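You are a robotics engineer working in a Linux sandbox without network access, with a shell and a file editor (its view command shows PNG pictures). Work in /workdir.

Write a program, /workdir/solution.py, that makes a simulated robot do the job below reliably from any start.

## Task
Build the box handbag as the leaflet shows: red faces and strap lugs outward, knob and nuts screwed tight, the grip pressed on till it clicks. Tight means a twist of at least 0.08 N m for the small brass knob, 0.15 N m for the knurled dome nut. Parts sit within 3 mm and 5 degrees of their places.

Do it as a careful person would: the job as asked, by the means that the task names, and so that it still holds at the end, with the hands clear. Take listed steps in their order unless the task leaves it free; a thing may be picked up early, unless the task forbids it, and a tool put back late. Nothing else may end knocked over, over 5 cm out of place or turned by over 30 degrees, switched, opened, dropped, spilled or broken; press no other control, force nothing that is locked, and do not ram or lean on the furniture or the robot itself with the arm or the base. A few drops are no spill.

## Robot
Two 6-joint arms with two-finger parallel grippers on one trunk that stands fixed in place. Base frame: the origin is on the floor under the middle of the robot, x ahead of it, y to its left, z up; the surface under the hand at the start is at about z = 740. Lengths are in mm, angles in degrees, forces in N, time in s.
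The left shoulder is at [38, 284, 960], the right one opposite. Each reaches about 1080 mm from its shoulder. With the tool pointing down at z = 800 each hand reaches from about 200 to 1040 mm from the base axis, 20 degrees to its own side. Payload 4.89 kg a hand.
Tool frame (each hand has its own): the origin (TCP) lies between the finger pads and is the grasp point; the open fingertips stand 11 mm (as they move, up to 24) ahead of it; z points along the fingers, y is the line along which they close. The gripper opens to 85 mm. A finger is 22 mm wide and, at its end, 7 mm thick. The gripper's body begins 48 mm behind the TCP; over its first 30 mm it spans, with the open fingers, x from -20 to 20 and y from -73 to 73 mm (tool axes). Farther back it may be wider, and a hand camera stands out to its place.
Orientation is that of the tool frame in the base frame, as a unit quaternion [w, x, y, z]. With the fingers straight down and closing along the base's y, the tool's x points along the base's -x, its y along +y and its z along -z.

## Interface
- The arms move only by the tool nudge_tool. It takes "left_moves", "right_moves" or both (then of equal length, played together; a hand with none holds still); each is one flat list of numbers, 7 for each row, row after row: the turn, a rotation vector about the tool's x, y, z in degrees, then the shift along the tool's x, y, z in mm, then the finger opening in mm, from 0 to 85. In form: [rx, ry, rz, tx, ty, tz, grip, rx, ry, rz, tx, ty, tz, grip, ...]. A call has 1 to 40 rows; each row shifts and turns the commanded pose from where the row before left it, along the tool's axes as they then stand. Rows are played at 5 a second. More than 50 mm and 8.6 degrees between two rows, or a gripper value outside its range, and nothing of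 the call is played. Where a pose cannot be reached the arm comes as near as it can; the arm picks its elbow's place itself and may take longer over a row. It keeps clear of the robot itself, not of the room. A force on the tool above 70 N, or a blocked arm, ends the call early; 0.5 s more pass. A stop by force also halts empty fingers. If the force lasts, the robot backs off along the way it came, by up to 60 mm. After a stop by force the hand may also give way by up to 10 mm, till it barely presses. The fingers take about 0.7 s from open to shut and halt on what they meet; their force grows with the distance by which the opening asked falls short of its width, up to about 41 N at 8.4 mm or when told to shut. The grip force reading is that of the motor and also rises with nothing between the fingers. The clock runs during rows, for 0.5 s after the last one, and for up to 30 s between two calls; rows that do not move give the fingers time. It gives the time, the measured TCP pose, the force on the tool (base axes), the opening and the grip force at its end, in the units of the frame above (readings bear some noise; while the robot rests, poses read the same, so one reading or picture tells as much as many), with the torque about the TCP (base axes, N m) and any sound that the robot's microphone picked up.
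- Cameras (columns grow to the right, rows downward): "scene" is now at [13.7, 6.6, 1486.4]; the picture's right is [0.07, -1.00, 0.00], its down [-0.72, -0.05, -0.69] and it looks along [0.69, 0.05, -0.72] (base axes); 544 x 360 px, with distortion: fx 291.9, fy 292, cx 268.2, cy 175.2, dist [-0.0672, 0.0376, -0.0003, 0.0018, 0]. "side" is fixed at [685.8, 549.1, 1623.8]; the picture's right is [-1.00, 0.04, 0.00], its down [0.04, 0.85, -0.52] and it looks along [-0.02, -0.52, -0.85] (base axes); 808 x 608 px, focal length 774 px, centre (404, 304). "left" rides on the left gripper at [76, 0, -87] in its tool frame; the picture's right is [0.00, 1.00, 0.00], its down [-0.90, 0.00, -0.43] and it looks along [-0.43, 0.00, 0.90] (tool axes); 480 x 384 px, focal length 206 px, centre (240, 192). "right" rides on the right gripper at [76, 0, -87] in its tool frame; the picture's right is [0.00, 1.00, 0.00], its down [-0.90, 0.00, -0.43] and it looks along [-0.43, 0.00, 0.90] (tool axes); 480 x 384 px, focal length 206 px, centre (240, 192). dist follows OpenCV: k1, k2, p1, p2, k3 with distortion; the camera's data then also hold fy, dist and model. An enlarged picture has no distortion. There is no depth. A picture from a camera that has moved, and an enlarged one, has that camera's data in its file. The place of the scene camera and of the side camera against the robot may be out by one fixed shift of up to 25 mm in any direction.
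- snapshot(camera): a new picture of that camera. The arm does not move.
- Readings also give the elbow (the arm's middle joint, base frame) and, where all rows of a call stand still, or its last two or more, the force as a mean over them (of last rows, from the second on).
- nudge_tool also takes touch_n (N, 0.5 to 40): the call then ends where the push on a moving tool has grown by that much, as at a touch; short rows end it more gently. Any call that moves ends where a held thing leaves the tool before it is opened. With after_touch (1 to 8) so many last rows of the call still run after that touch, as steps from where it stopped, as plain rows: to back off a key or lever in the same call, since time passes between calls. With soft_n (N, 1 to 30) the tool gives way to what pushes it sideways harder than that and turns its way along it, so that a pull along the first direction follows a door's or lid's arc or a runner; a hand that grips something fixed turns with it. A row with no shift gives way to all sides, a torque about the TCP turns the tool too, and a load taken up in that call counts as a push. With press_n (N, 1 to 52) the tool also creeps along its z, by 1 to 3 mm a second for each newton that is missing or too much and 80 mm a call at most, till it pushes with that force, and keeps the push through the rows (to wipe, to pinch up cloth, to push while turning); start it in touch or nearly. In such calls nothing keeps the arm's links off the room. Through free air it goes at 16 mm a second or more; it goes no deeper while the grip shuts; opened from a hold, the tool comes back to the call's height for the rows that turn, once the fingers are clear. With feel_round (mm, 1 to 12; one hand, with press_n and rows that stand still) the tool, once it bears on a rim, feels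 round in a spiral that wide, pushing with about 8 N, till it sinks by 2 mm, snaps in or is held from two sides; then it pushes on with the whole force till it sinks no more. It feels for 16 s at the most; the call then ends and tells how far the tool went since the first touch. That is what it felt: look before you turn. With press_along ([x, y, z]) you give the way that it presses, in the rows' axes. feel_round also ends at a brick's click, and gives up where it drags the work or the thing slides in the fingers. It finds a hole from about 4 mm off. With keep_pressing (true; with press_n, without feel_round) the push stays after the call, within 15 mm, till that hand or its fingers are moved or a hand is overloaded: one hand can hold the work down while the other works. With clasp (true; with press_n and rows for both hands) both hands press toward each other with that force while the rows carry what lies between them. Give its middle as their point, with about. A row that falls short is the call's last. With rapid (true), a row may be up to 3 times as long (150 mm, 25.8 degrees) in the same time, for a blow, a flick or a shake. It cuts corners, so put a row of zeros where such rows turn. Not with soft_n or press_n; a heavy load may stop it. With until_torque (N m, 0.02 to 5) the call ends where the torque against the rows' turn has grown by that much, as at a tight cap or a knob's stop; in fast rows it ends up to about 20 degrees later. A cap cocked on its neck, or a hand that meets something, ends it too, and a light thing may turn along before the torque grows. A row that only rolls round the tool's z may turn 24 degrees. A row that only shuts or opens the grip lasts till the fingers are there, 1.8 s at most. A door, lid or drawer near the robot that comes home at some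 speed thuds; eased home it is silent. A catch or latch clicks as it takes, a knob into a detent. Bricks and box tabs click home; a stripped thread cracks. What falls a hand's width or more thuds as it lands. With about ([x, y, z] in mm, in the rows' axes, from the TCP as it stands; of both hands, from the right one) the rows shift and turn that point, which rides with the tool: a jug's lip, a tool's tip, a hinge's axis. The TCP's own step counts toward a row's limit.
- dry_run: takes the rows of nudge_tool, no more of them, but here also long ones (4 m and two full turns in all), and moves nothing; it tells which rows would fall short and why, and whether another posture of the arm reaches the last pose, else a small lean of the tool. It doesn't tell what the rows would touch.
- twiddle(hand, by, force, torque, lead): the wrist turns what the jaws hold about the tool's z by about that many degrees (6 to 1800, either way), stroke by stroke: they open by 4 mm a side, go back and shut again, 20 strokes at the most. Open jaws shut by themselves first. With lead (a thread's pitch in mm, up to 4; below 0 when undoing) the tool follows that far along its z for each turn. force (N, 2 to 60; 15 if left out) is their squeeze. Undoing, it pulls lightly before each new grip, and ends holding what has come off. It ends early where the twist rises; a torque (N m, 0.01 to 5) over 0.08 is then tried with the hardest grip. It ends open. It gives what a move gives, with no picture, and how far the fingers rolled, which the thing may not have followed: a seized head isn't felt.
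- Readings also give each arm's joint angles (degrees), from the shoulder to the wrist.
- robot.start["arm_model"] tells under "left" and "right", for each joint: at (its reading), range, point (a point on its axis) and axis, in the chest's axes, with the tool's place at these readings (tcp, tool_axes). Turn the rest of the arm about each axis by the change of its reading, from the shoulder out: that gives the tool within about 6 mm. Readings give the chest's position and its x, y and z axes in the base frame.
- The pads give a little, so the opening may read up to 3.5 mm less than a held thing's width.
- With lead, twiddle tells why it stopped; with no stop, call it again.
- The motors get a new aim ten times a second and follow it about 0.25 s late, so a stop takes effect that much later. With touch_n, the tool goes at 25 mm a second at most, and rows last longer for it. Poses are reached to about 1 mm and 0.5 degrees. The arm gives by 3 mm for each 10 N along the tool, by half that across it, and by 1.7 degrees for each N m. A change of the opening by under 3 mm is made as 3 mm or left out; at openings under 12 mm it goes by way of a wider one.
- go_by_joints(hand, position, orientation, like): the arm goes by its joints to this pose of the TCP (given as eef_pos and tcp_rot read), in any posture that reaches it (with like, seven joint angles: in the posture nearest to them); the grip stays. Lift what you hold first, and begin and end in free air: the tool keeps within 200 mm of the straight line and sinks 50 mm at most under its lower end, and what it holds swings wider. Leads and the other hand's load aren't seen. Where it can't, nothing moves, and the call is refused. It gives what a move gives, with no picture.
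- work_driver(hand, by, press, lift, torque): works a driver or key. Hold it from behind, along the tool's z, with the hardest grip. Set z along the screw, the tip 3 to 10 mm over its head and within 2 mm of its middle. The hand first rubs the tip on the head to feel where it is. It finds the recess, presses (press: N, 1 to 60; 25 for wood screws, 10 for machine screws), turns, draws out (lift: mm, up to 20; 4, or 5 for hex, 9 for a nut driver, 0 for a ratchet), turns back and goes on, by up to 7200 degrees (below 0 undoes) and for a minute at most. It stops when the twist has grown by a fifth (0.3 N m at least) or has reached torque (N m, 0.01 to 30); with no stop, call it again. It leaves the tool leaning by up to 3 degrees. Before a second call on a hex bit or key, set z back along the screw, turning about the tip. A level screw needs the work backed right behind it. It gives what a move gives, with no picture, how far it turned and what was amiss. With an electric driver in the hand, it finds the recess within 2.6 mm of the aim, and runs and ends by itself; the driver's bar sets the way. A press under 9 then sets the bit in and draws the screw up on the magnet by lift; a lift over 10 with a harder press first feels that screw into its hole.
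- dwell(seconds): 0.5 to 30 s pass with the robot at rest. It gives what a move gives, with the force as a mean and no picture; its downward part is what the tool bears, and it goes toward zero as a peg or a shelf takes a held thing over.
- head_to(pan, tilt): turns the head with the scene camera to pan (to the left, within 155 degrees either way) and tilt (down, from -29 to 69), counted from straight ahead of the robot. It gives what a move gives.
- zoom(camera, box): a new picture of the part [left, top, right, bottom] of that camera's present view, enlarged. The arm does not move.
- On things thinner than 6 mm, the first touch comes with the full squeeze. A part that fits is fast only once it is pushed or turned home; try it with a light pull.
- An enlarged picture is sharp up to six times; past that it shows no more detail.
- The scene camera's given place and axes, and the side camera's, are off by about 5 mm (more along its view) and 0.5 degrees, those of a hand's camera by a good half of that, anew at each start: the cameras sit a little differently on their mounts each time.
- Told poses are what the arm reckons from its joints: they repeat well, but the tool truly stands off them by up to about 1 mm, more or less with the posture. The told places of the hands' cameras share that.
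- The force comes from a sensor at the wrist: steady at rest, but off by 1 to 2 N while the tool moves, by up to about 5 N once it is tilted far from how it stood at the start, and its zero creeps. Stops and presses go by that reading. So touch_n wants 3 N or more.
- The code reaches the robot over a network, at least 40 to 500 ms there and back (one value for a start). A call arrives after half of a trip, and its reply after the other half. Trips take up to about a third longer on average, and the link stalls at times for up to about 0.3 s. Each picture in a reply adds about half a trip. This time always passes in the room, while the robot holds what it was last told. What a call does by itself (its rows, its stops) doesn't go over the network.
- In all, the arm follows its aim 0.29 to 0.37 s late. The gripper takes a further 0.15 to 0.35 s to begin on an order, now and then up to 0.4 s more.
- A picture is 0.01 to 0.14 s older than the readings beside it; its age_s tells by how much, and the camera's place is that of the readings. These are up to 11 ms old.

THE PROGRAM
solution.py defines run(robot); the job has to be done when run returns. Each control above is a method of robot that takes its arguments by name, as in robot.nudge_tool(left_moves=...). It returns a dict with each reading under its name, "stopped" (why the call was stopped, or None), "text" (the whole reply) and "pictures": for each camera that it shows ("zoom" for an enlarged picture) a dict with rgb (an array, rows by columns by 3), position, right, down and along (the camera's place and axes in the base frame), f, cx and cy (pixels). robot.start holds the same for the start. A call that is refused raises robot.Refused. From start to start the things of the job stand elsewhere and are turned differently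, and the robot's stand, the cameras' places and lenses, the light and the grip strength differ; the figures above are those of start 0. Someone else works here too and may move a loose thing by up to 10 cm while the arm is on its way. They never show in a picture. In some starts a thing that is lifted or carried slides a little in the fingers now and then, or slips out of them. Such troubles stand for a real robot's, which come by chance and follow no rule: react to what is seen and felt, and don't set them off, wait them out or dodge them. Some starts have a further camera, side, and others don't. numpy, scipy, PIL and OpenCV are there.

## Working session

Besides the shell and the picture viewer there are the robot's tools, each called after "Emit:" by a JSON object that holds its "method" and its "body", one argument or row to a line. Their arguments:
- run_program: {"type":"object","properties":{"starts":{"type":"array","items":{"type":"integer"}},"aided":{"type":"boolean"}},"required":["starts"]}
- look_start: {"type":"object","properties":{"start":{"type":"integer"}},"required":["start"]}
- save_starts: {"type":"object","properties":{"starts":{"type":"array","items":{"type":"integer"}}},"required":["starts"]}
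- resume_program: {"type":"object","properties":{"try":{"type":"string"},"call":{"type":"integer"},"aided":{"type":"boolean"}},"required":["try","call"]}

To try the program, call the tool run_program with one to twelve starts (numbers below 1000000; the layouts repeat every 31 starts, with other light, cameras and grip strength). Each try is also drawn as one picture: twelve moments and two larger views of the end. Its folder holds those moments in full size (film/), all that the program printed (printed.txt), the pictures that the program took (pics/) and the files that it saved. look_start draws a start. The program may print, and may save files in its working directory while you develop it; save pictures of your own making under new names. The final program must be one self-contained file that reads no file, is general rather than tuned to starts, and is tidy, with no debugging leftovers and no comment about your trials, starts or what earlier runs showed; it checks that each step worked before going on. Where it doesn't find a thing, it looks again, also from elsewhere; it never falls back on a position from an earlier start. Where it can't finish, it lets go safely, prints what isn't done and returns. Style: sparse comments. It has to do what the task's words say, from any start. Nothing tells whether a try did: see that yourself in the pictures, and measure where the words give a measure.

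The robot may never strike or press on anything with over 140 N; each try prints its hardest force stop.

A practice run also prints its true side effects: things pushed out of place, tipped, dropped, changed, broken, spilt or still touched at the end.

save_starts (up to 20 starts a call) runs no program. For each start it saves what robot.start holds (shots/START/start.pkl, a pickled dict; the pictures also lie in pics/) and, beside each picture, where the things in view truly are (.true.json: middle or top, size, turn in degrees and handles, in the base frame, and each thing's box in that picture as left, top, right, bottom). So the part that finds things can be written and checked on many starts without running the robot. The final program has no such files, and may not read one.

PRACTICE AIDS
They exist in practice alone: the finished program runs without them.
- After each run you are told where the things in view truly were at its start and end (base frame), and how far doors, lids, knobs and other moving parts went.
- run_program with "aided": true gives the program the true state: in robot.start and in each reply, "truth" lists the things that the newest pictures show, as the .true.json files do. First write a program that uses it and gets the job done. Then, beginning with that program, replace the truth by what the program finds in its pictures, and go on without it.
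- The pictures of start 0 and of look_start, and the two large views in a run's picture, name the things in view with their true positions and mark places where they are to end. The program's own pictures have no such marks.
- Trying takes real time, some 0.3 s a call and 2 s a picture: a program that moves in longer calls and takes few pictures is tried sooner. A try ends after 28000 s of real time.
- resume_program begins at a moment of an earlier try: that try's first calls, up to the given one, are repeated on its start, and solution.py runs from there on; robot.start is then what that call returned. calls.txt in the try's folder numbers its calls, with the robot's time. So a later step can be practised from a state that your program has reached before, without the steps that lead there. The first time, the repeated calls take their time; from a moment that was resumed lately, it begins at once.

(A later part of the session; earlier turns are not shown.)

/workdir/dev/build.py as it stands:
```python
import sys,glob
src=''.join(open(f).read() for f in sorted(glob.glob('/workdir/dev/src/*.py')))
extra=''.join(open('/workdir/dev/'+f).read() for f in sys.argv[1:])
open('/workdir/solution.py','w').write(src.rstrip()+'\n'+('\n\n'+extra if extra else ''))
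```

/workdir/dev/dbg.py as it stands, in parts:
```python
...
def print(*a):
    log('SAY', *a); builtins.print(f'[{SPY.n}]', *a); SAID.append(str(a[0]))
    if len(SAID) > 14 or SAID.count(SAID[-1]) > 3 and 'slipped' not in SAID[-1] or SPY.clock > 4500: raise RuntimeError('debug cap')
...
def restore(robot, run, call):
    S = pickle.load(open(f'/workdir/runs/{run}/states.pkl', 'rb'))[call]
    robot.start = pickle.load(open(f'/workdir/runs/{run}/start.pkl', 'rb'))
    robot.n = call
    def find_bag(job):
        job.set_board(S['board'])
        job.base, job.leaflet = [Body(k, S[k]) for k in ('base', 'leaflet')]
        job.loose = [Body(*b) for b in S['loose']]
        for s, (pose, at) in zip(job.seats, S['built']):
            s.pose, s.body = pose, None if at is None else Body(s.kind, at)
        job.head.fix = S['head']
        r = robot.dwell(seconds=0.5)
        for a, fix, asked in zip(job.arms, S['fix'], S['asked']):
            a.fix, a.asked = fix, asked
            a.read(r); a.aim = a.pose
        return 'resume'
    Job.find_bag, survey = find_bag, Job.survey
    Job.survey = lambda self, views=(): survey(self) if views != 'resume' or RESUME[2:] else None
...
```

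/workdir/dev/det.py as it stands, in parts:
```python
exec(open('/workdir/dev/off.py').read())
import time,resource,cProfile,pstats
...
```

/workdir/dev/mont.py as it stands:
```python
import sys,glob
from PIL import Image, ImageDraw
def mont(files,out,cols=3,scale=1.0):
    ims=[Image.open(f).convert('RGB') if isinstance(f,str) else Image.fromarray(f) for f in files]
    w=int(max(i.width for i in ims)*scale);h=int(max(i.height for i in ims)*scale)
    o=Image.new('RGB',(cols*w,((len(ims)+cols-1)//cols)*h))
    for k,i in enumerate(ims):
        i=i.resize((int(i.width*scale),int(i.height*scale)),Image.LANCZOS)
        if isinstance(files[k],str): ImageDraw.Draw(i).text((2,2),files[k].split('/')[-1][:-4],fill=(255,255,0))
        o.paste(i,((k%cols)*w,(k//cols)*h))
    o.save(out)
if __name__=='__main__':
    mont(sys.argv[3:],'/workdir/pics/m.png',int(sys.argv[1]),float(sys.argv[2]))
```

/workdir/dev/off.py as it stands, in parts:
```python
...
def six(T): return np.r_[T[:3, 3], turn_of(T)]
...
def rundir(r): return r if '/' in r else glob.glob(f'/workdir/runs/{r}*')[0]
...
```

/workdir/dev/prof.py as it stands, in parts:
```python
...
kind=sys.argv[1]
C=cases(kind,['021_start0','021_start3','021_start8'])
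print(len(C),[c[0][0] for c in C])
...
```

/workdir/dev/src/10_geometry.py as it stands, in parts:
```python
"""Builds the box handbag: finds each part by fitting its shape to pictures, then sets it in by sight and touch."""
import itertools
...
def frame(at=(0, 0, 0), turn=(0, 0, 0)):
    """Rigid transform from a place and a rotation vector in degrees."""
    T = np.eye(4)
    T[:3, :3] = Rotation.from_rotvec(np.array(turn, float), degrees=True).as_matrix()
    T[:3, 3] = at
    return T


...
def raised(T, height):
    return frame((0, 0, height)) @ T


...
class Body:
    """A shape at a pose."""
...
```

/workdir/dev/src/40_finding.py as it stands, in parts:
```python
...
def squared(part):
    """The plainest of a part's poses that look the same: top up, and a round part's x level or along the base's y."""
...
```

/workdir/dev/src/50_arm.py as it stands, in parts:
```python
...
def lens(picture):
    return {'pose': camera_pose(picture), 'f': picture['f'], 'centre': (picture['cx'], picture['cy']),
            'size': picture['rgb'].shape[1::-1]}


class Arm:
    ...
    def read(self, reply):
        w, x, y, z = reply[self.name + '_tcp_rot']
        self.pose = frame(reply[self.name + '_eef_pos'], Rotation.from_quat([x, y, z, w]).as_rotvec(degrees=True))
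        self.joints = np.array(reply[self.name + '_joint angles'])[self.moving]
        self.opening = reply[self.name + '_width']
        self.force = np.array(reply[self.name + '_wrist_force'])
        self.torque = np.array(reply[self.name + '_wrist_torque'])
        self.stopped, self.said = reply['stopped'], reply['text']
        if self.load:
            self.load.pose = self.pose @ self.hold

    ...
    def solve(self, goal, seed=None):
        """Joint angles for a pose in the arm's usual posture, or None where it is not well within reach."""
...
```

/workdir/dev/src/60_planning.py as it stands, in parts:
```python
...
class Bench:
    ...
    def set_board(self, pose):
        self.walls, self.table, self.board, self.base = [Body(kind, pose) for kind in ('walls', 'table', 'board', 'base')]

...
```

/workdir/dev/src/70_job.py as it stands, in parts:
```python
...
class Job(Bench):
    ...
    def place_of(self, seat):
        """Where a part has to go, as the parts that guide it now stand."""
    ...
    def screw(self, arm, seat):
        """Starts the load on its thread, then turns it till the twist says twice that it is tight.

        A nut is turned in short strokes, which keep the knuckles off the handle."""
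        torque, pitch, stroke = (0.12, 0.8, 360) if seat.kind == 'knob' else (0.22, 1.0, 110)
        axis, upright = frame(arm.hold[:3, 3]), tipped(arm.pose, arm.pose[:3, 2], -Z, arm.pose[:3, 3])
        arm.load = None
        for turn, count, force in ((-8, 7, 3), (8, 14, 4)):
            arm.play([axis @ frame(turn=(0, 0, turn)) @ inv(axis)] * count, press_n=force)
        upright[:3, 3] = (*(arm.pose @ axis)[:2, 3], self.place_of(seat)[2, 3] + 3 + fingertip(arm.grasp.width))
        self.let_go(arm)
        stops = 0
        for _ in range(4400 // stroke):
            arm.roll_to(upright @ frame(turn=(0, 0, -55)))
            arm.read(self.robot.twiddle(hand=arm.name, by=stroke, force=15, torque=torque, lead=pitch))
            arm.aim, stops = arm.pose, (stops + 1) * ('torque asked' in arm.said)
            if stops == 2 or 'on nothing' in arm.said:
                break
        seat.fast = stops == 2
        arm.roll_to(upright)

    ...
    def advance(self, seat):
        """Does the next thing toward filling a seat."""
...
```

```bash
cd /workdir; export OMP_NUM_THREADS=1 OPENBLAS_NUM_THREADS=1; cat > dev/mock.py <<'P'
exec(open('/workdir/dev/off.py').read())
class Mock:
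    """kinematic stand-in; pictures are grey"""
    class Refused(Exception): pass
    def __init__(s, run):
        s.start=pickle.load(open(rundir(run)+'/start.pkl','rb')); s.say=lambda k:''; s.job=None; s.width={'left':85,'right':85}; s.held=None
    def reply(s,text=''):
        out={'stopped':None,'text':text}
        for a in s.job.arms:
            T=s.T[a.name]; q=Rotation.from_matrix(T[:3,:3]).as_quat(); j=a.solve(T,a.joints); j=a.joints if j is None else j
            J=np.zeros(7); J[a.moving]=j
            out.update({a.name+'_tcp_rot':[q[3],*q[:3]],a.name+'_eef_pos':T[:3,3],a.name+'_joint angles':J,a.name+'_width':s.width[a.name],a.name+'_wrist_force':[0,0,0],a.name+'_wrist_torque':[0,0,0]})
        return out
    def nudge_tool(s,**k):
        for h in ('left','right'):
            if h+'_moves' in k:
                R=np.array(k[h+'_moves']).reshape(-1,7)
                for r in R:
                    lim=24 if np.abs(r[[0,1,3,4,5]]).max()<1e-6 else 8.6
                    if np.linalg.norm(r[:3])>lim or np.linalg.norm(r[3:6])>50: raise s.Refused('row %s'%r)
                    s.T[h]=s.T[h]@frame(r[3:6],r[:3])
                s.width[h]=max(R[-1,6],s.held or 0)
                print('nudge',h,len(R),{a:b for a,b in k.items() if 'moves' not in a},six(s.T[h]),R[-1,6])
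        return s.reply(s.say(k))
    def twiddle(s,**k):
        s.T[k['hand']]=s.T[k['hand']]@frame(turn=(0.3,0.2,k['by']%170)); print('twiddle',k); return s.reply(s.say(k))
    def zoom(s,camera,box):
        if camera=='scene': P=s.job.head.lens['pose']
        else: a=[a for a in s.job.arms if a.name==camera][0]; P=s.T[camera]@a.mount
        return {'pictures':{'zoom':dict(rgb=np.random.randint(100,110,(384,480,3),np.uint8),position=P[:3,3],right=P[:3,0],down=P[:3,1],along=P[:3,2],f=300,cx=240,cy=192)}}
def resume(run,call):
    S=pickle.load(open(rundir(run)+'/states.pkl','rb'))[call]; r=Mock(run); job=r.job=Job(r); r.T={a.name:a.pose.copy() for a in job.arms}
    job.set_board(S['board']); job.base,job.leaflet=[Body(k,S[k]) for k in('base','leaflet')]; job.loose=[Body(*b) for b in S['loose']]
    for s,(pose,at) in zip(job.seats,S['built']): s.pose,s.body=pose,None if at is None else Body(s.kind,at)
    return r,job
P
python3 - <<'P' 2>&1 | cut -c1-170 | awk '/^##/{n=0} {n++} n<26 || /Error|Trouble|File|^>>/'
exec(open('/workdir/dev/mock.py').read())
import traceback
for call,w in ((303,17.6),(542,20.6),(675,18)):
    print('##',call)
    r,job=resume('021_start3',call); r.held=w
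    seat=next(s for s in job.seats if not s.body)
    n=[0]
    def say(k):
        n[0]+='by' in k
        return 'torque asked' if n[0]>2 and 'by' in k else 'heard: snap' if k.get('press_n',0)>40 else ''
    r.say=say
    job.inspect=lambda *a:True
    part=[p for p in job.loose if p.kind==seat.kind][0]
    part.pose=raised(job.place_of(seat),4); part.pose=squared(part)
    try: job.advance(seat)
    except Exception as e: print('>>',repr(e), seat.fast)
    part.pose=job.place_of(seat); job.advance(seat); print('>>',seat.body)
P
```

```text
## 303
nudge left 14 {} [ 720.45   49.75  921.78  127.28 -127.28    0.  ] 85.0
nudge left 9 {'touch_n': 5} [ 720.45   49.75  891.78  127.28 -127.28    0.  ] 85.0
nudge left 3 {} [ 720.45   49.75  891.78  127.28 -127.28    0.  ] 7.600000000000001
nudge left 3 {} [ 720.45   49.75  891.78  127.28 -127.28    0.  ] 7.600000000000001
nudge left 7 {'press_n': 3} [720.4   49.71 891.78 172.13 -52.63   0.  ] 7.600000000000001
nudge left 14 {'press_n': 4} [ 720.51   49.74  891.78   52.63 -172.13    0.  ] 7.600000000000001
nudge left 3 {} [ 720.51   49.74  891.78   52.63 -172.13    0.  ] 25.6
nudge left 6 {} [720.51  49.74 891.78 171.67 -54.12   0.  ] 25.6
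nudge left 4 {} [720.47  49.69 888.28 171.67 -54.13   0.  ] 25.6
twiddle {'hand': 'left', 'by': 360, 'force': 15, 'torque': 0.12, 'lead': 0.8}
nudge left 1 {} [ 720.47   49.69  888.28 -171.48   54.16   -0.49] 25.6
nudge left 3 {} [720.47  49.69 888.28 171.67 -54.13   0.  ] 25.6
twiddle {'hand': 'left', 'by': 360, 'force': 15, 'torque': 0.12, 'lead': 0.8}
nudge left 1 {} [ 720.47   49.69  888.28 -171.48   54.16   -0.49] 25.6
nudge left 3 {} [720.47  49.69 888.28 171.67 -54.13   0.  ] 25.6
twiddle {'hand': 'left', 'by': 360, 'force': 15, 'torque': 0.12, 'lead': 0.8}
nudge left 1 {} [ 720.47   49.69  888.28 -171.48   54.16   -0.49] 25.6
nudge left 3 {} [720.47  49.69 888.28 171.67 -54.13   0.  ] 25.6
twiddle {'hand': 'left', 'by': 360, 'force': 15, 'torque': 0.12, 'lead': 0.8}
nudge left 2 {} [ 720.47   49.69  888.28 -127.    127.13   -0.31] 25.6
nudge left 3 {} [ 720.47   49.69  888.28  127.28 -127.28    0.  ] 25.6
nudge left 3 {} [ 720.47   49.69  888.28  127.28 -127.28    0.  ] 25.6
nudge left 6 {} [ 720.47   49.69  948.28  127.28 -127.28    0.  ] 25.6
nudge right 9 {} [ 380. -410. 1100.    0.  180.   -0.] 85.0
>> Trouble('the knob does not sit in its place') True
>> <__main__.Body object at 0x7fa63fd12a50>
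## 542
nudge left 14 {} [ 721.07  138.29  933.17  127.28 -127.28    0.  ] 85.0
nudge left 8 {'touch_n': 5} [ 721.07  138.29  903.17  127.28 -127.28    0.  ] 85.0
nudge left 3 {} [ 721.07  138.29  903.17  127.28 -127.28    0.  ] 10.600000000000001
nudge left 3 {} [ 721.07  138.29  903.17  127.28 -127.28    0.  ] 10.600000000000001
nudge left 7 {'press_n': 3} [721.06 138.26 903.17 172.13 -52.63   0.  ] 10.600000000000001
nudge left 14 {'press_n': 4} [ 721.1   138.3   903.17   52.63 -172.13    0.  ] 10.600000000000001
nudge left 3 {} [ 721.1   138.3   903.17   52.63 -172.13    0.  ] 28.6
nudge left 6 {} [721.1  138.3  903.17 171.67 -54.12   0.  ] 28.6
nudge left 4 {} [721.09 138.27 900.17 171.67 -54.13   0.  ] 28.6
twiddle {'hand': 'left', 'by': 110, 'force': 15, 'torque': 0.22, 'lead': 1.0}
nudge left 6 {} [721.09 138.27 900.17 171.61 -54.04   0.46] 28.6
nudge left 3 {} [721.09 138.27 900.17 171.67 -54.13   0.  ] 28.6
twiddle {'hand': 'left', 'by': 110, 'force': 15, 'torque': 0.22, 'lead': 1.0}
nudge left 6 {} [721.09 138.27 900.17 171.61 -54.04   0.46] 28.6
nudge left 3 {} [721.09 138.27 900.17 171.67 -54.13   0.  ] 28.6
twiddle {'hand': 'left', 'by': 110, 'force': 15, 'torque': 0.22, 'lead': 1.0}
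nudge left 6 {} [721.09 138.27 900.17 171.61 -54.04   0.46] 28.6
nudge left 3 {} [721.09 138.27 900.17 171.67 -54.13   0.  ] 28.6
twiddle {'hand': 'left', 'by': 110, 'force': 15, 'torque': 0.22, 'lead': 1.0}
nudge left 3 {} [ 721.09  138.27  900.17 -127.28  127.19   -0.47] 28.6
nudge left 3 {} [ 721.09  138.27  900.17  127.28 -127.28    0.  ] 28.6
nudge left 3 {} [ 721.09  138.27  900.17  127.28 -127.28    0.  ] 28.6
nudge left 6 {} [ 721.09  138.27  960.17  127.28 -127.28    0.  ] 28.6
nudge right 9 {} [ 380. -410. 1100.    0.  180.   -0.] 85.0
>> Trouble('the nut does not sit in its place') True
>> <__main__.Body object at 0x7fa63d334910>
## 675
nudge left 14 {} [ 721.47   50.34  978.27  126.55 -128.      0.  ] 85.0
nudge left 9 {'touch_n': 5} [ 721.47   50.34  948.27  126.55 -128.      0.  ] 85.0
nudge left 3 {} [ 721.47   50.34  948.27  126.55 -128.      0.  ] 8.0
nudge left 3 {} [ 721.47   50.34  948.27  126.55 -128.      0.  ] 8.0
nudge left 6 {'press_n': 15} [ 721.47   50.34  948.27  126.55 -128.      0.  ] 8.0
nudge left 6 {'press_n': 21} [ 721.47   50.34  948.27  126.55 -128.      0.  ] 8.0
nudge left 6 {'press_n': 26} [ 721.47   50.34  948.27  126.55 -128.      0.  ] 8.0
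nudge left 6 {'press_n': 31} [ 721.47   50.34  948.27  126.55 -128.      0.  ] 8.0
nudge left 6 {'press_n': 36} [ 721.47   50.34  948.27  126.55 -128.      0.  ] 8.0
nudge left 3 {} [ 721.47   50.34  948.27  126.55 -128.      0.  ] 26.0
nudge left 6 {} [ 721.47   50.34  983.27  126.55 -128.      0.  ] 26.0
nudge left 3 {} [ 721.47   50.34  983.27  126.55 -128.      0.  ] 0.0
nudge left 15 {'touch_n': 5} [ 721.47   50.34  953.27  126.55 -128.      0.  ] 0.0
nudge left 6 {'press_n': 25} [ 721.47   50.34  953.27  126.55 -128.      0.  ] 0.0
nudge left 6 {'press_n': 35} [ 721.47   50.34  953.27  126.55 -128.      0.  ] 0.0
nudge left 6 {'press_n': 45} [ 721.47   50.34  953.27  126.55 -128.      0.  ] 0.0
nudge left 4 {} [ 721.47   50.34  963.27  126.55 -128.      0.  ] 0.0
nudge left 3 {} [ 721.47   50.34  963.27  126.55 -128.      0.  ] 26.0
nudge left 6 {} [ 721.47   50.34 1023.27  126.55 -128.      0.  ] 26.0
nudge right 9 {} [ 380. -410. 1100.    0.  180.   -0.] 85.0
nudge left 14 {} [ 760.43   50.3   994.      0.   -180.      0.  ] 26.0
>> Trouble('the grip does not sit in its place') True
>> <__main__.Body object at 0x7fa63c91c1a0>
```

```bash
cd /workdir; python3 dev/build.py dbg.py
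```

```text
(no output)
```

Emit:
{"method": "run_program", "body": {
  "starts": [1,2,4,5,6,8,10,13,16,18],
  "aided": true
}}

```text
start 1: the program ran to its end; ended at 2134 s after 927 calls; force stops 0; side effects: none; picture: runs/022_start1/film.png
truly, at the start (base frame, mm): walnut bag end middle [664.0, 307.0, 790.0], turned -92.0 degrees; walnut bag end middle [441.0, 271.0, 790.0], turned 160.0 degrees; badge leather panel middle [595.0, 200.0, 787.0], turned -90.0 degrees; cream divider middle [645.0, 200.0, 783.0], turned -90.0 degrees; pocket leather panel middle [697.0, 200.0, 787.0], turned 90.0 degrees; walnut bag rim middle [718.0, -365.0, 757.0], turned 68.0 degrees; leather bag top middle [600.0, -300.0, 758.0], turned -90.0 degrees; strap lug middle [500.0, 31.0, 759.0], turned 90.0 degrees; black collar middle [426.0, 57.0, 754.0], turned -146.0 degrees; strap lug middle [500.0, -131.0, 759.0], turned -90.0 degrees; black collar middle [446.0, 106.0, 754.0], turned 134.0 degrees; brass bag handle middle [467.0, -341.0, 779.0], turned -21.0 degrees; small brass knob middle [497.0, -64.0, 757.0], turned -155.0 degrees; black leather grip middle [482.0, -14.0, 757.0], turned -177.0 degrees; knurled dome nut middle [418.0, -77.0, 758.0], turned -130.0 degrees; knurled dome nut middle [444.0, -218.0, 758.0], turned 158.0 degrees
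truly, at the end (base frame, mm): walnut bag end middle [620.0, 39.0, 806.0], turned 90.0 degrees; walnut bag end middle [620.0, -138.0, 806.0], turned -92.0 degrees; badge leather panel middle [598.0, -49.0, 808.0], turned -90.0 degrees; cream divider middle [620.0, -50.0, 804.0], turned -90.0 degrees; pocket leather panel middle [642.0, -50.0, 808.0], turned 90.0 degrees; walnut bag rim middle [621.0, -50.0, 851.0], turned 90.0 degrees; leather bag top middle [621.0, -49.0, 858.0], turned -90.0 degrees; strap lug middle [620.0, 49.0, 857.0], turned 94.0 degrees; black collar middle [621.0, -137.0, 864.0], turned 21.0 degrees; strap lug middle [621.0, -148.0, 857.0], turned -90.0 degrees; black collar middle [620.0, 39.0, 864.0], turned 29.0 degrees; brass bag handle middle [620.0, -49.0, 899.0], turned 90.0 degrees; small brass knob middle [621.0, -49.0, 868.0], turned 162.0 degrees; black leather grip middle [620.0, -49.0, 927.0], turned 90.0 degrees; knurled dome nut middle [620.0, 39.0, 882.0], turned -82.0 degrees; knurled dome nut middle [620.0, -137.0, 882.0], turned 67.0 degrees
[260] the badge did not go in
[731] the fingers missed the nut
[774] the nut is not where it was
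[927] The handbag is built.

start 2: the program ran to its end; ended at 1762 s after 716 calls; force stops 0; side effects: none; picture: runs/022_start2/film.png
truly, at the start (base frame, mm): walnut bag end middle [416.0, 168.0, 790.0], turned 28.0 degrees; walnut bag end middle [731.0, 78.0, 790.0], turned -44.0 degrees; badge leather panel middle [595.0, 250.0, 787.0], turned -90.0 degrees; cream divider middle [645.0, 250.0, 783.0], turned -90.0 degrees; pocket leather panel middle [697.0, 250.0, 787.0], turned 90.0 degrees; walnut bag rim middle [709.0, -98.0, 758.0], turned -95.0 degrees; leather bag top middle [600.0, -250.0, 758.0], turned -90.0 degrees; strap lug middle [500.0, 81.0, 759.0], turned 90.0 degrees; black collar middle [565.0, 182.0, 754.0], turned -156.0 degrees; strap lug middle [500.0, -81.0, 759.0], turned -90.0 degrees; black collar middle [564.0, -146.0, 754.0], turned -54.0 degrees; brass bag handle middle [525.0, -260.0, 779.0], turned -90.0 degrees; small brass knob middle [517.0, 8.0, 757.0], turned -133.0 degrees; black leather grip middle [449.0, 28.0, 757.0], turned 144.0 degrees; knurled dome nut middle [739.0, 327.0, 758.0], turned 53.0 degrees; knurled dome nut middle [711.0, -310.0, 758.0], turned -8.0 degrees
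truly, at the end (base frame, mm): walnut bag end middle [620.0, -88.0, 806.0], turned -91.0 degrees; walnut bag end middle [620.0, 88.0, 806.0], turned 89.0 degrees; badge leather panel middle [598.0, 0.0, 808.0], turned -90.0 degrees; cream divider middle [620.0, 0.0, 804.0], turned -90.0 degrees; pocket leather panel middle [642.0, -1.0, 808.0], turned 90.0 degrees; walnut bag rim middle [620.0, 0.0, 851.0], turned 90.0 degrees; leather bag top middle [621.0, 0.0, 858.0], turned 90.0 degrees; strap lug middle [621.0, 98.0, 857.0], turned 89.0 degrees; black collar middle [621.0, 88.0, 864.0], turned 99.0 degrees; strap lug middle [620.0, -98.0, 857.0], turned -90.0 degrees; black collar middle [620.0, -88.0, 864.0], turned -40.0 degrees; brass bag handle middle [621.0, 0.0, 899.0], turned -90.0 degrees; small brass knob middle [621.0, 0.0, 868.0], turned -119.0 degrees; black leather grip middle [621.0, 0.0, 927.0], turned 89.0 degrees; knurled dome nut middle [621.0, 88.0, 882.0], turned -115.0 degrees; knurled dome nut middle [620.0, -88.0, 882.0], turned -5.0 degrees
[342] the fingers missed the lug
[716] The handbag is built.

start 4: the program ran to its end; ended at 393 s after 229 calls; force stops 0; side effects: none; picture: runs/022_start4/film.png
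truly, at the start (base frame, mm): walnut bag end middle [597.0, 250.0, 790.0], turned 48.0 degrees; walnut bag end middle [837.0, -52.0, 766.0], turned 120.0 degrees; badge leather panel middle [645.0, 200.0, 787.0], turned -90.0 degrees; cream divider middle [695.0, 200.0, 783.0], turned -90.0 degrees; pocket leather panel middle [747.0, 200.0, 787.0], turned 90.0 degrees; walnut bag rim middle [740.0, -300.0, 761.0], turned -90.0 degrees; leather bag top middle [656.0, -322.0, 758.0], turned 81.0 degrees; strap lug middle [550.0, 31.0, 759.0], turned 90.0 degrees; black collar middle [635.0, 78.0, 754.0], turned 171.0 degrees; strap lug middle [550.0, -131.0, 759.0], turned -90.0 degrees; black collar middle [477.0, -42.0, 754.0], turned 176.0 degrees; brass bag handle middle [462.0, -171.0, 779.0], turned 82.0 degrees; small brass knob middle [588.0, -118.0, 757.0], turned 110.0 degrees; black leather grip middle [543.0, -37.0, 757.0], turned -52.0 degrees; knurled dome nut middle [491.0, 135.0, 758.0], turned -94.0 degrees; knurled dome nut middle [539.0, -379.0, 758.0], turned -159.0 degrees
truly, at the end (base frame, mm): walnut bag end middle [669.0, 38.0, 806.0], turned 90.0 degrees; walnut bag end middle [837.0, -52.0, 766.0], turned 121.0 degrees; badge leather panel middle [645.0, 200.0, 787.0], turned -90.0 degrees; cream divider middle [695.0, 200.0, 783.0], turned -90.0 degrees; pocket leather panel middle [747.0, 200.0, 787.0], turned 90.0 degrees; walnut bag rim middle [740.0, -300.0, 761.0], turned -90.0 degrees; leather bag top middle [656.0, -322.0, 758.0], turned 81.0 degrees; strap lug middle [550.0, 31.0, 759.0], turned 90.0 degrees; black collar middle [635.0, 78.0, 754.0], turned 171.0 degrees; strap lug middle [550.0, -131.0, 759.0], turned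 -90.0 degrees; black collar middle [477.0, -42.0, 754.0], turned 176.0 degrees; brass bag handle middle [462.0, -171.0, 779.0], turned 82.0 degrees; small brass knob middle [588.0, -118.0, 757.0], turned 110.0 degrees; black leather grip middle [543.0, -37.0, 757.0], turned -52.0 degrees; knurled dome nut middle [491.0, 135.0, 758.0], turned -94.0 degrees; knurled dome nut middle [539.0, -379.0, 758.0], turned -159.0 degrees
[115] found no way to take the end
[153] found no way to take the end
[191] found no way to take the end
[229] found no way to take the end
229 RuntimeError('debug cap')

start 5: the program ran to its end; ended at 552 s after 330 calls; force stops 0; side effects: none; picture: runs/022_start5/film.png
truly, at the start (base frame, mm): walnut bag end middle [619.0, 339.0, 790.0], turned -21.0 degrees; walnut bag end middle [581.0, -98.0, 790.0], turned -88.0 degrees; badge leather panel middle [745.0, 250.0, 787.0], turned -90.0 degrees; cream divider middle [795.0, 250.0, 783.0], turned -90.0 degrees; pocket leather panel middle [847.0, 250.0, 787.0], turned 90.0 degrees; walnut bag rim middle [889.0, -309.0, 755.0], turned 94.0 degrees; leather bag top middle [750.0, -250.0, 758.0], turned -90.0 degrees; strap lug middle [650.0, 81.0, 759.0], turned 90.0 degrees; black collar middle [903.0, 50.0, 745.0], turned -154.0 degrees; strap lug middle [650.0, -81.0, 759.0], turned -90.0 degrees; black collar middle [586.0, -186.0, 754.0], turned 14.0 degrees; brass bag handle middle [611.0, -324.0, 779.0], turned -69.0 degrees; small brass knob middle [598.0, 81.0, 757.0], turned -19.0 degrees; black leather grip middle [695.0, -20.0, 757.0], turned 12.0 degrees; knurled dome nut middle [594.0, 173.0, 758.0], turned 165.0 degrees; knurled dome nut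 middle [708.0, -142.0, 758.0], turned -64.0 degrees
truly, at the end (base frame, mm): walnut bag end middle [769.0, -90.0, 806.0], turned -92.0 degrees; walnut bag end middle [770.0, 87.0, 806.0], turned 89.0 degrees; badge leather panel middle [747.0, -1.0, 808.0], turned -90.0 degrees; cream divider middle [770.0, -2.0, 804.0], turned -90.0 degrees; pocket leather panel middle [791.0, -1.0, 808.0], turned 90.0 degrees; walnut bag rim middle [889.0, -309.0, 755.0], turned 94.0 degrees; leather bag top middle [750.0, -250.0, 758.0], turned -90.0 degrees; strap lug middle [650.0, 81.0, 759.0], turned 90.0 degrees; black collar middle [903.0, 50.0, 745.0], turned -154.0 degrees; strap lug middle [650.0, -81.0, 759.0], turned -90.0 degrees; black collar middle [586.0, -186.0, 754.0], turned 14.0 degrees; brass bag handle middle [611.0, -324.0, 779.0], turned -69.0 degrees; small brass knob middle [598.0, 81.0, 757.0], turned -19.0 degrees; black leather grip middle [695.0, -20.0, 757.0], turned 12.0 degrees; knurled dome nut middle [594.0, 173.0, 758.0], turned 165.0 degrees; knurled dome nut middle [708.0, -142.0, 758.0], turned -64.0 degrees
[216] found no way to take the rim
[254] found no way to take the rim
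[292] found no way to take the rim
[330] found no way to take the rim
330 RuntimeError('debug cap')

start 6: the program ran to its end; ended at 2011 s after 867 calls; force stops 0; side effects: none; picture: runs/022_start6/film.png
truly, at the start (base frame, mm): walnut bag end middle [733.0, 181.0, 790.0], turned 164.0 degrees; walnut bag end middle [413.0, 3.0, 790.0], turned -76.0 degrees; badge leather panel middle [595.0, 150.0, 787.0], turned -90.0 degrees; cream divider middle [645.0, 150.0, 783.0], turned -90.0 degrees; pocket leather panel middle [697.0, 150.0, 787.0], turned 90.0 degrees; walnut bag rim middle [728.0, -406.0, 755.0], turned 45.0 degrees; leather bag top middle [600.0, -350.0, 758.0], turned -90.0 degrees; strap lug middle [500.0, -19.0, 759.0], turned 90.0 degrees; black collar middle [411.0, -114.0, 754.0], turned 7.0 degrees; strap lug middle [500.0, -181.0, 759.0], turned -90.0 degrees; black collar middle [685.0, -2.0, 754.0], turned -101.0 degrees; brass bag handle middle [468.0, -342.0, 779.0], turned 57.0 degrees; small brass knob middle [506.0, -119.0, 757.0], turned -139.0 degrees; black leather grip middle [470.0, -100.0, 757.0], turned -90.0 degrees; knurled dome nut middle [630.0, 37.0, 758.0], turned -146.0 degrees; knurled dome nut middle [446.0, -182.0, 758.0], turned 62.0 degrees
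truly, at the end (base frame, mm): walnut bag end middle [619.0, -187.0, 806.0], turned -90.0 degrees; walnut bag end middle [621.0, -11.0, 806.0], turned 90.0 degrees; badge leather panel middle [598.0, -98.0, 808.0], turned -90.0 degrees; cream divider middle [620.0, -98.0, 804.0], turned -90.0 degrees; pocket leather panel middle [642.0, -98.0, 808.0], turned 90.0 degrees; walnut bag rim middle [619.0, -99.0, 851.0], turned -90.0 degrees; leather bag top middle [620.0, -98.0, 858.0], turned 90.0 degrees; strap lug middle [621.0, -1.0, 857.0], turned 87.0 degrees; black collar middle [619.0, -187.0, 864.0], turned -25.0 degrees; strap lug middle [619.0, -198.0, 857.0], turned -90.0 degrees; black collar middle [621.0, -11.0, 864.0], turned -74.0 degrees; brass bag handle middle [620.0, -99.0, 899.0], turned -91.0 degrees; small brass knob middle [620.0, -98.0, 868.0], turned -153.0 degrees; black leather grip middle [620.0, -99.0, 927.0], turned -91.0 degrees; knurled dome nut middle [621.0, -11.0, 882.0], turned -59.0 degrees; knurled dome nut middle [619.0, -187.0, 882.0], turned -43.0 degrees
[229] the rim slipped out of the fingers
[425] the lug does not sit in its place
[473] the fingers missed the lug
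[536] the collar slipped out of the fingers
[867] The handbag is built.

start 8: the program ran to its end; ended at 2109 s after 1022 calls; force stops 0; side effects: none; picture: runs/022_start8/film.png
truly, at the start (base frame, mm): walnut bag end middle [617.0, 246.0, 790.0], turned 163.0 degrees; walnut bag end middle [808.0, 34.0, 790.0], turned 78.0 degrees; badge leather panel middle [695.0, 300.0, 787.0], turned -90.0 degrees; cream divider middle [745.0, 300.0, 783.0], turned -90.0 degrees; pocket leather panel middle [797.0, 300.0, 787.0], turned 90.0 degrees; walnut bag rim middle [846.0, -235.0, 752.0], turned 112.0 degrees; leather bag top middle [700.0, -200.0, 758.0], turned -90.0 degrees; strap lug middle [600.0, 131.0, 759.0], turned 90.0 degrees; black collar middle [680.0, 409.0, 754.0], turned -155.0 degrees; strap lug middle [600.0, -31.0, 759.0], turned -90.0 degrees; black collar middle [529.0, -188.0, 754.0], turned 143.0 degrees; brass bag handle middle [625.0, -210.0, 779.0], turned -90.0 degrees; small brass knob middle [660.0, 129.0, 757.0], turned -95.0 degrees; black leather grip middle [570.0, 50.0, 757.0], turned -90.0 degrees; knurled dome nut middle [514.0, 11.0, 758.0], turned 104.0 degrees; knurled dome nut middle [529.0, -66.0, 758.0], turned -133.0 degrees
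truly, at the end (base frame, mm): walnut bag end middle [720.0, -39.0, 806.0], turned -89.0 degrees; walnut bag end middle [720.0, 138.0, 806.0], turned 88.0 degrees; badge leather panel middle [697.0, 49.0, 808.0], turned -90.0 degrees; cream divider middle [719.0, 49.0, 804.0], turned -90.0 degrees; pocket leather panel middle [741.0, 49.0, 808.0], turned 90.0 degrees; walnut bag rim middle [720.0, 50.0, 851.0], turned 90.0 degrees; leather bag top middle [719.0, 50.0, 858.0], turned -90.0 degrees; strap lug middle [720.0, 147.0, 857.0], turned 89.0 degrees; black collar middle [720.0, 137.0, 864.0], turned 101.0 degrees; strap lug middle [720.0, -49.0, 857.0], turned -91.0 degrees; black collar middle [720.0, -39.0, 864.0], turned 113.0 degrees; brass bag handle middle [720.0, 50.0, 899.0], turned 90.0 degrees; small brass knob middle [719.0, 50.0, 868.0], turned -144.0 degrees; black leather grip middle [720.0, 50.0, 927.0], turned 90.0 degrees; knurled dome nut middle [721.0, 137.0, 882.0], turned -174.0 degrees; knurled dome nut middle [720.0, -39.0, 882.0], turned -143.0 degrees
[250] the rim slipped out of the fingers
[323] the fingers missed the top
[366] the top is not where it was
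[534] the lug slipped out of the fingers
[582] the fingers missed the lug
[630] the fingers missed the lug
[868] the nut slipped out of the fingers
[1022] The handbag is built.

start 10: the program ran to its end; ended at 2390 s after 1105 calls; force stops 0; side effects: none; picture: runs/022_start10/film.png
truly, at the start (base frame, mm): walnut bag end middle [601.0, 133.0, 790.0], turned 94.0 degrees; walnut bag end middle [458.0, 203.0, 790.0], turned -90.0 degrees; badge leather panel middle [595.0, 250.0, 787.0], turned -90.0 degrees; cream divider middle [645.0, 250.0, 783.0], turned -90.0 degrees; pocket leather panel middle [697.0, 250.0, 787.0], turned 90.0 degrees; walnut bag rim middle [682.0, -329.0, 761.0], turned 79.0 degrees; leather bag top middle [600.0, -250.0, 758.0], turned -90.0 degrees; strap lug middle [500.0, 81.0, 759.0], turned 90.0 degrees; black collar middle [426.0, -94.0, 754.0], turned 168.0 degrees; strap lug middle [500.0, -81.0, 759.0], turned -90.0 degrees; black collar middle [686.0, 89.0, 754.0], turned 92.0 degrees; brass bag handle middle [474.0, -269.0, 779.0], turned -36.0 degrees; small brass knob middle [547.0, 68.0, 757.0], turned 152.0 degrees; black leather grip middle [491.0, -3.0, 757.0], turned 120.0 degrees; knurled dome nut middle [545.0, 274.0, 758.0], turned -8.0 degrees; knurled dome nut middle [397.0, 19.0, 749.0], turned 96.0 degrees
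truly, at the end (base frame, mm): walnut bag end middle [621.0, 89.0, 806.0], turned 90.0 degrees; walnut bag end middle [621.0, -87.0, 806.0], turned -90.0 degrees; badge leather panel middle [599.0, 1.0, 808.0], turned -90.0 degrees; cream divider middle [621.0, 1.0, 804.0], turned -90.0 degrees; pocket leather panel middle [643.0, 0.0, 808.0], turned 90.0 degrees; walnut bag rim middle [621.0, 0.0, 851.0], turned -90.0 degrees; leather bag top middle [622.0, 0.0, 858.0], turned 90.0 degrees; strap lug middle [622.0, 99.0, 857.0], turned 84.0 degrees; black collar middle [622.0, -88.0, 864.0], turned 124.0 degrees; strap lug middle [622.0, -98.0, 857.0], turned -86.0 degrees; black collar middle [621.0, 88.0, 864.0], turned 125.0 degrees; brass bag handle middle [621.0, 0.0, 899.0], turned 90.0 degrees; small brass knob middle [622.0, 0.0, 868.0], turned 115.0 degrees; black leather grip middle [621.0, 0.0, 927.0], turned -90.0 degrees; knurled dome nut middle [620.0, 88.0, 882.0], turned -142.0 degrees; knurled dome nut middle [621.0, -88.0, 882.0], turned -151.0 degrees
[284] the fingers missed the knob
[413] the lug slipped out of the fingers
[502] the collar slipped out of the fingers
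[549] the fingers missed the collar
[933] the nut does not sit in its place
[1105] The handbag is built.

start 13: the program ran to its end; ended at 1912 s after 827 calls; force stops 0; side effects: none; picture: runs/022_start13/film.png
truly, at the start (base frame, mm): walnut bag end middle [683.0, 287.0, 790.0], turned -92.0 degrees; walnut bag end middle [887.0, 73.0, 790.0], turned -110.0 degrees; badge leather panel middle [745.0, 300.0, 787.0], turned -90.0 degrees; cream divider middle [795.0, 300.0, 783.0], turned -90.0 degrees; pocket leather panel middle [847.0, 300.0, 787.0], turned 90.0 degrees; walnut bag rim middle [840.0, -200.0, 761.0], turned -90.0 degrees; leather bag top middle [750.0, -200.0, 758.0], turned -90.0 degrees; strap lug middle [650.0, 131.0, 759.0], turned 90.0 degrees; black collar middle [642.0, -113.0, 754.0], turned -45.0 degrees; strap lug middle [650.0, -31.0, 759.0], turned -90.0 degrees; black collar middle [554.0, 176.0, 750.0], turned 102.0 degrees; brass bag handle middle [628.0, -249.0, 779.0], turned 103.0 degrees; small brass knob middle [703.0, -37.0, 757.0], turned -154.0 degrees; black leather grip middle [602.0, 120.0, 757.0], turned -67.0 degrees; knurled dome nut middle [920.0, 203.0, 750.0], turned -89.0 degrees; knurled dome nut middle [582.0, -59.0, 758.0], turned -7.0 degrees
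truly, at the end (base frame, mm): walnut bag end middle [770.0, -39.0, 806.0], turned -90.0 degrees; walnut bag end middle [770.0, 138.0, 806.0], turned 90.0 degrees; badge leather panel middle [748.0, 49.0, 808.0], turned -90.0 degrees; cream divider middle [770.0, 50.0, 804.0], turned -90.0 degrees; pocket leather panel middle [791.0, 49.0, 808.0], turned 90.0 degrees; walnut bag rim middle [771.0, 50.0, 851.0], turned 90.0 degrees; leather bag top middle [771.0, 50.0, 858.0], turned -90.0 degrees; strap lug middle [771.0, 148.0, 857.0], turned 90.0 degrees; black collar middle [770.0, -39.0, 864.0], turned -92.0 degrees; strap lug middle [771.0, -49.0, 857.0], turned -90.0 degrees; black collar middle [771.0, 137.0, 864.0], turned 76.0 degrees; brass bag handle middle [770.0, 49.0, 899.0], turned -90.0 degrees; small brass knob middle [771.0, 50.0, 868.0], turned -166.0 degrees; black leather grip middle [770.0, 49.0, 927.0], turned 90.0 degrees; knurled dome nut middle [771.0, 138.0, 882.0], turned 107.0 degrees; knurled dome nut middle [770.0, -38.0, 882.0], turned 12.0 degrees
[274] the fingers missed the top
[827] The handbag is built.

start 16: the program ran to its end; ended at 863 s after 413 calls; force stops 0; side effects: none; picture: runs/022_start16/film.png
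truly, at the start (base frame, mm): walnut bag end middle [950.0, 254.0, 750.0], turned -83.0 degrees; walnut bag end middle [607.0, 262.0, 790.0], turned -70.0 degrees; badge leather panel middle [745.0, 250.0, 787.0], turned -90.0 degrees; cream divider middle [795.0, 250.0, 783.0], turned -90.0 degrees; pocket leather panel middle [847.0, 250.0, 787.0], turned 90.0 degrees; walnut bag rim middle [896.0, -97.0, 752.0], turned -83.0 degrees; leather bag top middle [725.0, -306.0, 758.0], turned 93.0 degrees; strap lug middle [650.0, 81.0, 759.0], turned 90.0 degrees; black collar middle [549.0, -86.0, 745.0], turned 5.0 degrees; strap lug middle [650.0, -81.0, 759.0], turned -90.0 degrees; black collar middle [563.0, -48.0, 754.0], turned 61.0 degrees; brass bag handle middle [612.0, -296.0, 779.0], turned -127.0 degrees; small brass knob middle [607.0, -83.0, 757.0], turned -102.0 degrees; black leather grip middle [644.0, 12.0, 757.0], turned -62.0 degrees; knurled dome nut middle [673.0, 285.0, 758.0], turned -45.0 degrees; knurled dome nut middle [871.0, -228.0, 758.0], turned -155.0 degrees
truly, at the end (base frame, mm): walnut bag end middle [772.0, -89.0, 806.0], turned -90.0 degrees; walnut bag end middle [772.0, 88.0, 806.0], turned 91.0 degrees; badge leather panel middle [749.0, -2.0, 808.0], turned -90.0 degrees; cream divider middle [772.0, -1.0, 804.0], turned -90.0 degrees; pocket leather panel middle [794.0, 0.0, 808.0], turned 90.0 degrees; walnut bag rim middle [896.0, -97.0, 752.0], turned -84.0 degrees; leather bag top middle [725.0, -306.0, 758.0], turned 93.0 degrees; strap lug middle [650.0, 81.0, 759.0], turned 90.0 degrees; black collar middle [549.0, -86.0, 745.0], turned 5.0 degrees; strap lug middle [650.0, -81.0, 759.0], turned -90.0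 degrees; black collar middle [563.0, -48.0, 754.0], turned 61.0 degrees; brass bag handle middle [612.0, -296.0, 779.0], turned -128.0 degrees; small brass knob middle [607.0, -83.0, 757.0], turned -102.0 degrees; black leather grip middle [644.0, 12.0, 757.0], turned -62.0 degrees; knurled dome nut middle [673.0, 285.0, 758.0], turned -45.0 degrees; knurled dome nut middle [871.0, -228.0, 758.0], turned -155.0 degrees
[88] the end slipped out of the fingers
[299] found no way to take the rim
[337] found no way to take the rim
[375] found no way to take the rim
[413] found no way to take the rim
413 RuntimeError('debug cap')

start 18: the program ran to its end; ended at 1018 s after 604 calls; force stops 0; side effects: none; picture: runs/022_start18/film.png
truly, at the start (base frame, mm): walnut bag end middle [526.0, 237.0, 790.0], turned 54.0 degrees; walnut bag end middle [736.0, -29.0, 790.0], turned 152.0 degrees; badge leather panel middle [645.0, 250.0, 787.0], turned -90.0 degrees; cream divider middle [695.0, 250.0, 783.0], turned -90.0 degrees; pocket leather panel middle [747.0, 250.0, 787.0], turned 90.0 degrees; walnut bag rim middle [740.0, -250.0, 761.0], turned -90.0 degrees; leather bag top middle [652.0, -358.0, 758.0], turned -77.0 degrees; strap lug middle [550.0, 81.0, 759.0], turned 90.0 degrees; strap lug middle [550.0, -81.0, 759.0], turned -90.0 degrees; black collar middle [583.0, -331.0, 754.0], turned 128.0 degrees; brass bag handle middle [507.0, -283.0, 779.0], turned -67.0 degrees; small brass knob middle [614.0, -66.0, 757.0], turned 25.0 degrees; black leather grip middle [520.0, 0.0, 757.0], turned -90.0 degrees; knurled dome nut middle [824.0, 93.0, 749.0], turned -17.0 degrees; knurled dome nut middle [626.0, -175.0, 758.0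], turned 143.0 degrees; box bag job board middle [625.0, 0.0, 753.0], turned -90.0 degrees
truly, at the end (base frame, mm): walnut bag end middle [671.0, -87.0, 806.0], turned -90.0 degrees; walnut bag end middle [668.0, 89.0, 806.0], turned 89.0 degrees; badge leather panel middle [647.0, 2.0, 808.0], turned -89.0 degrees; cream divider middle [669.0, 2.0, 804.0], turned -89.0 degrees; pocket leather panel middle [691.0, 1.0, 808.0], turned 91.0 degrees; walnut bag rim middle [670.0, 1.0, 851.0], turned 91.0 degrees; leather bag top middle [670.0, 1.0, 858.0], turned 92.0 degrees; strap lug middle [669.0, 100.0, 857.0], turned 91.0 degrees; black collar middle [669.0, 89.0, 864.0], turned -110.0 degrees; strap lug middle [671.0, -97.0, 857.0], turned -90.0 degrees; black collar middle [671.0, -87.0, 864.0], turned 128.0 degrees; brass bag handle middle [612.0, -35.0, 779.0], turned -86.0 degrees; small brass knob middle [670.0, 1.0, 868.0], turned 31.0 degrees; black leather grip middle [520.0, 0.0, 757.0], turned -90.0 degrees; knurled dome nut middle [824.0, 93.0, 749.0], turned -17.0 degrees; knurled dome nut middle [626.0, -175.0, 758.0], turned 143.0 degrees
[451] the handle slipped out of the fingers
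[490] found no way to take the handle
[528] found no way to take the handle
[566] found no way to take the handle
[604] found no way to take the handle
604 RuntimeError('debug cap')
```

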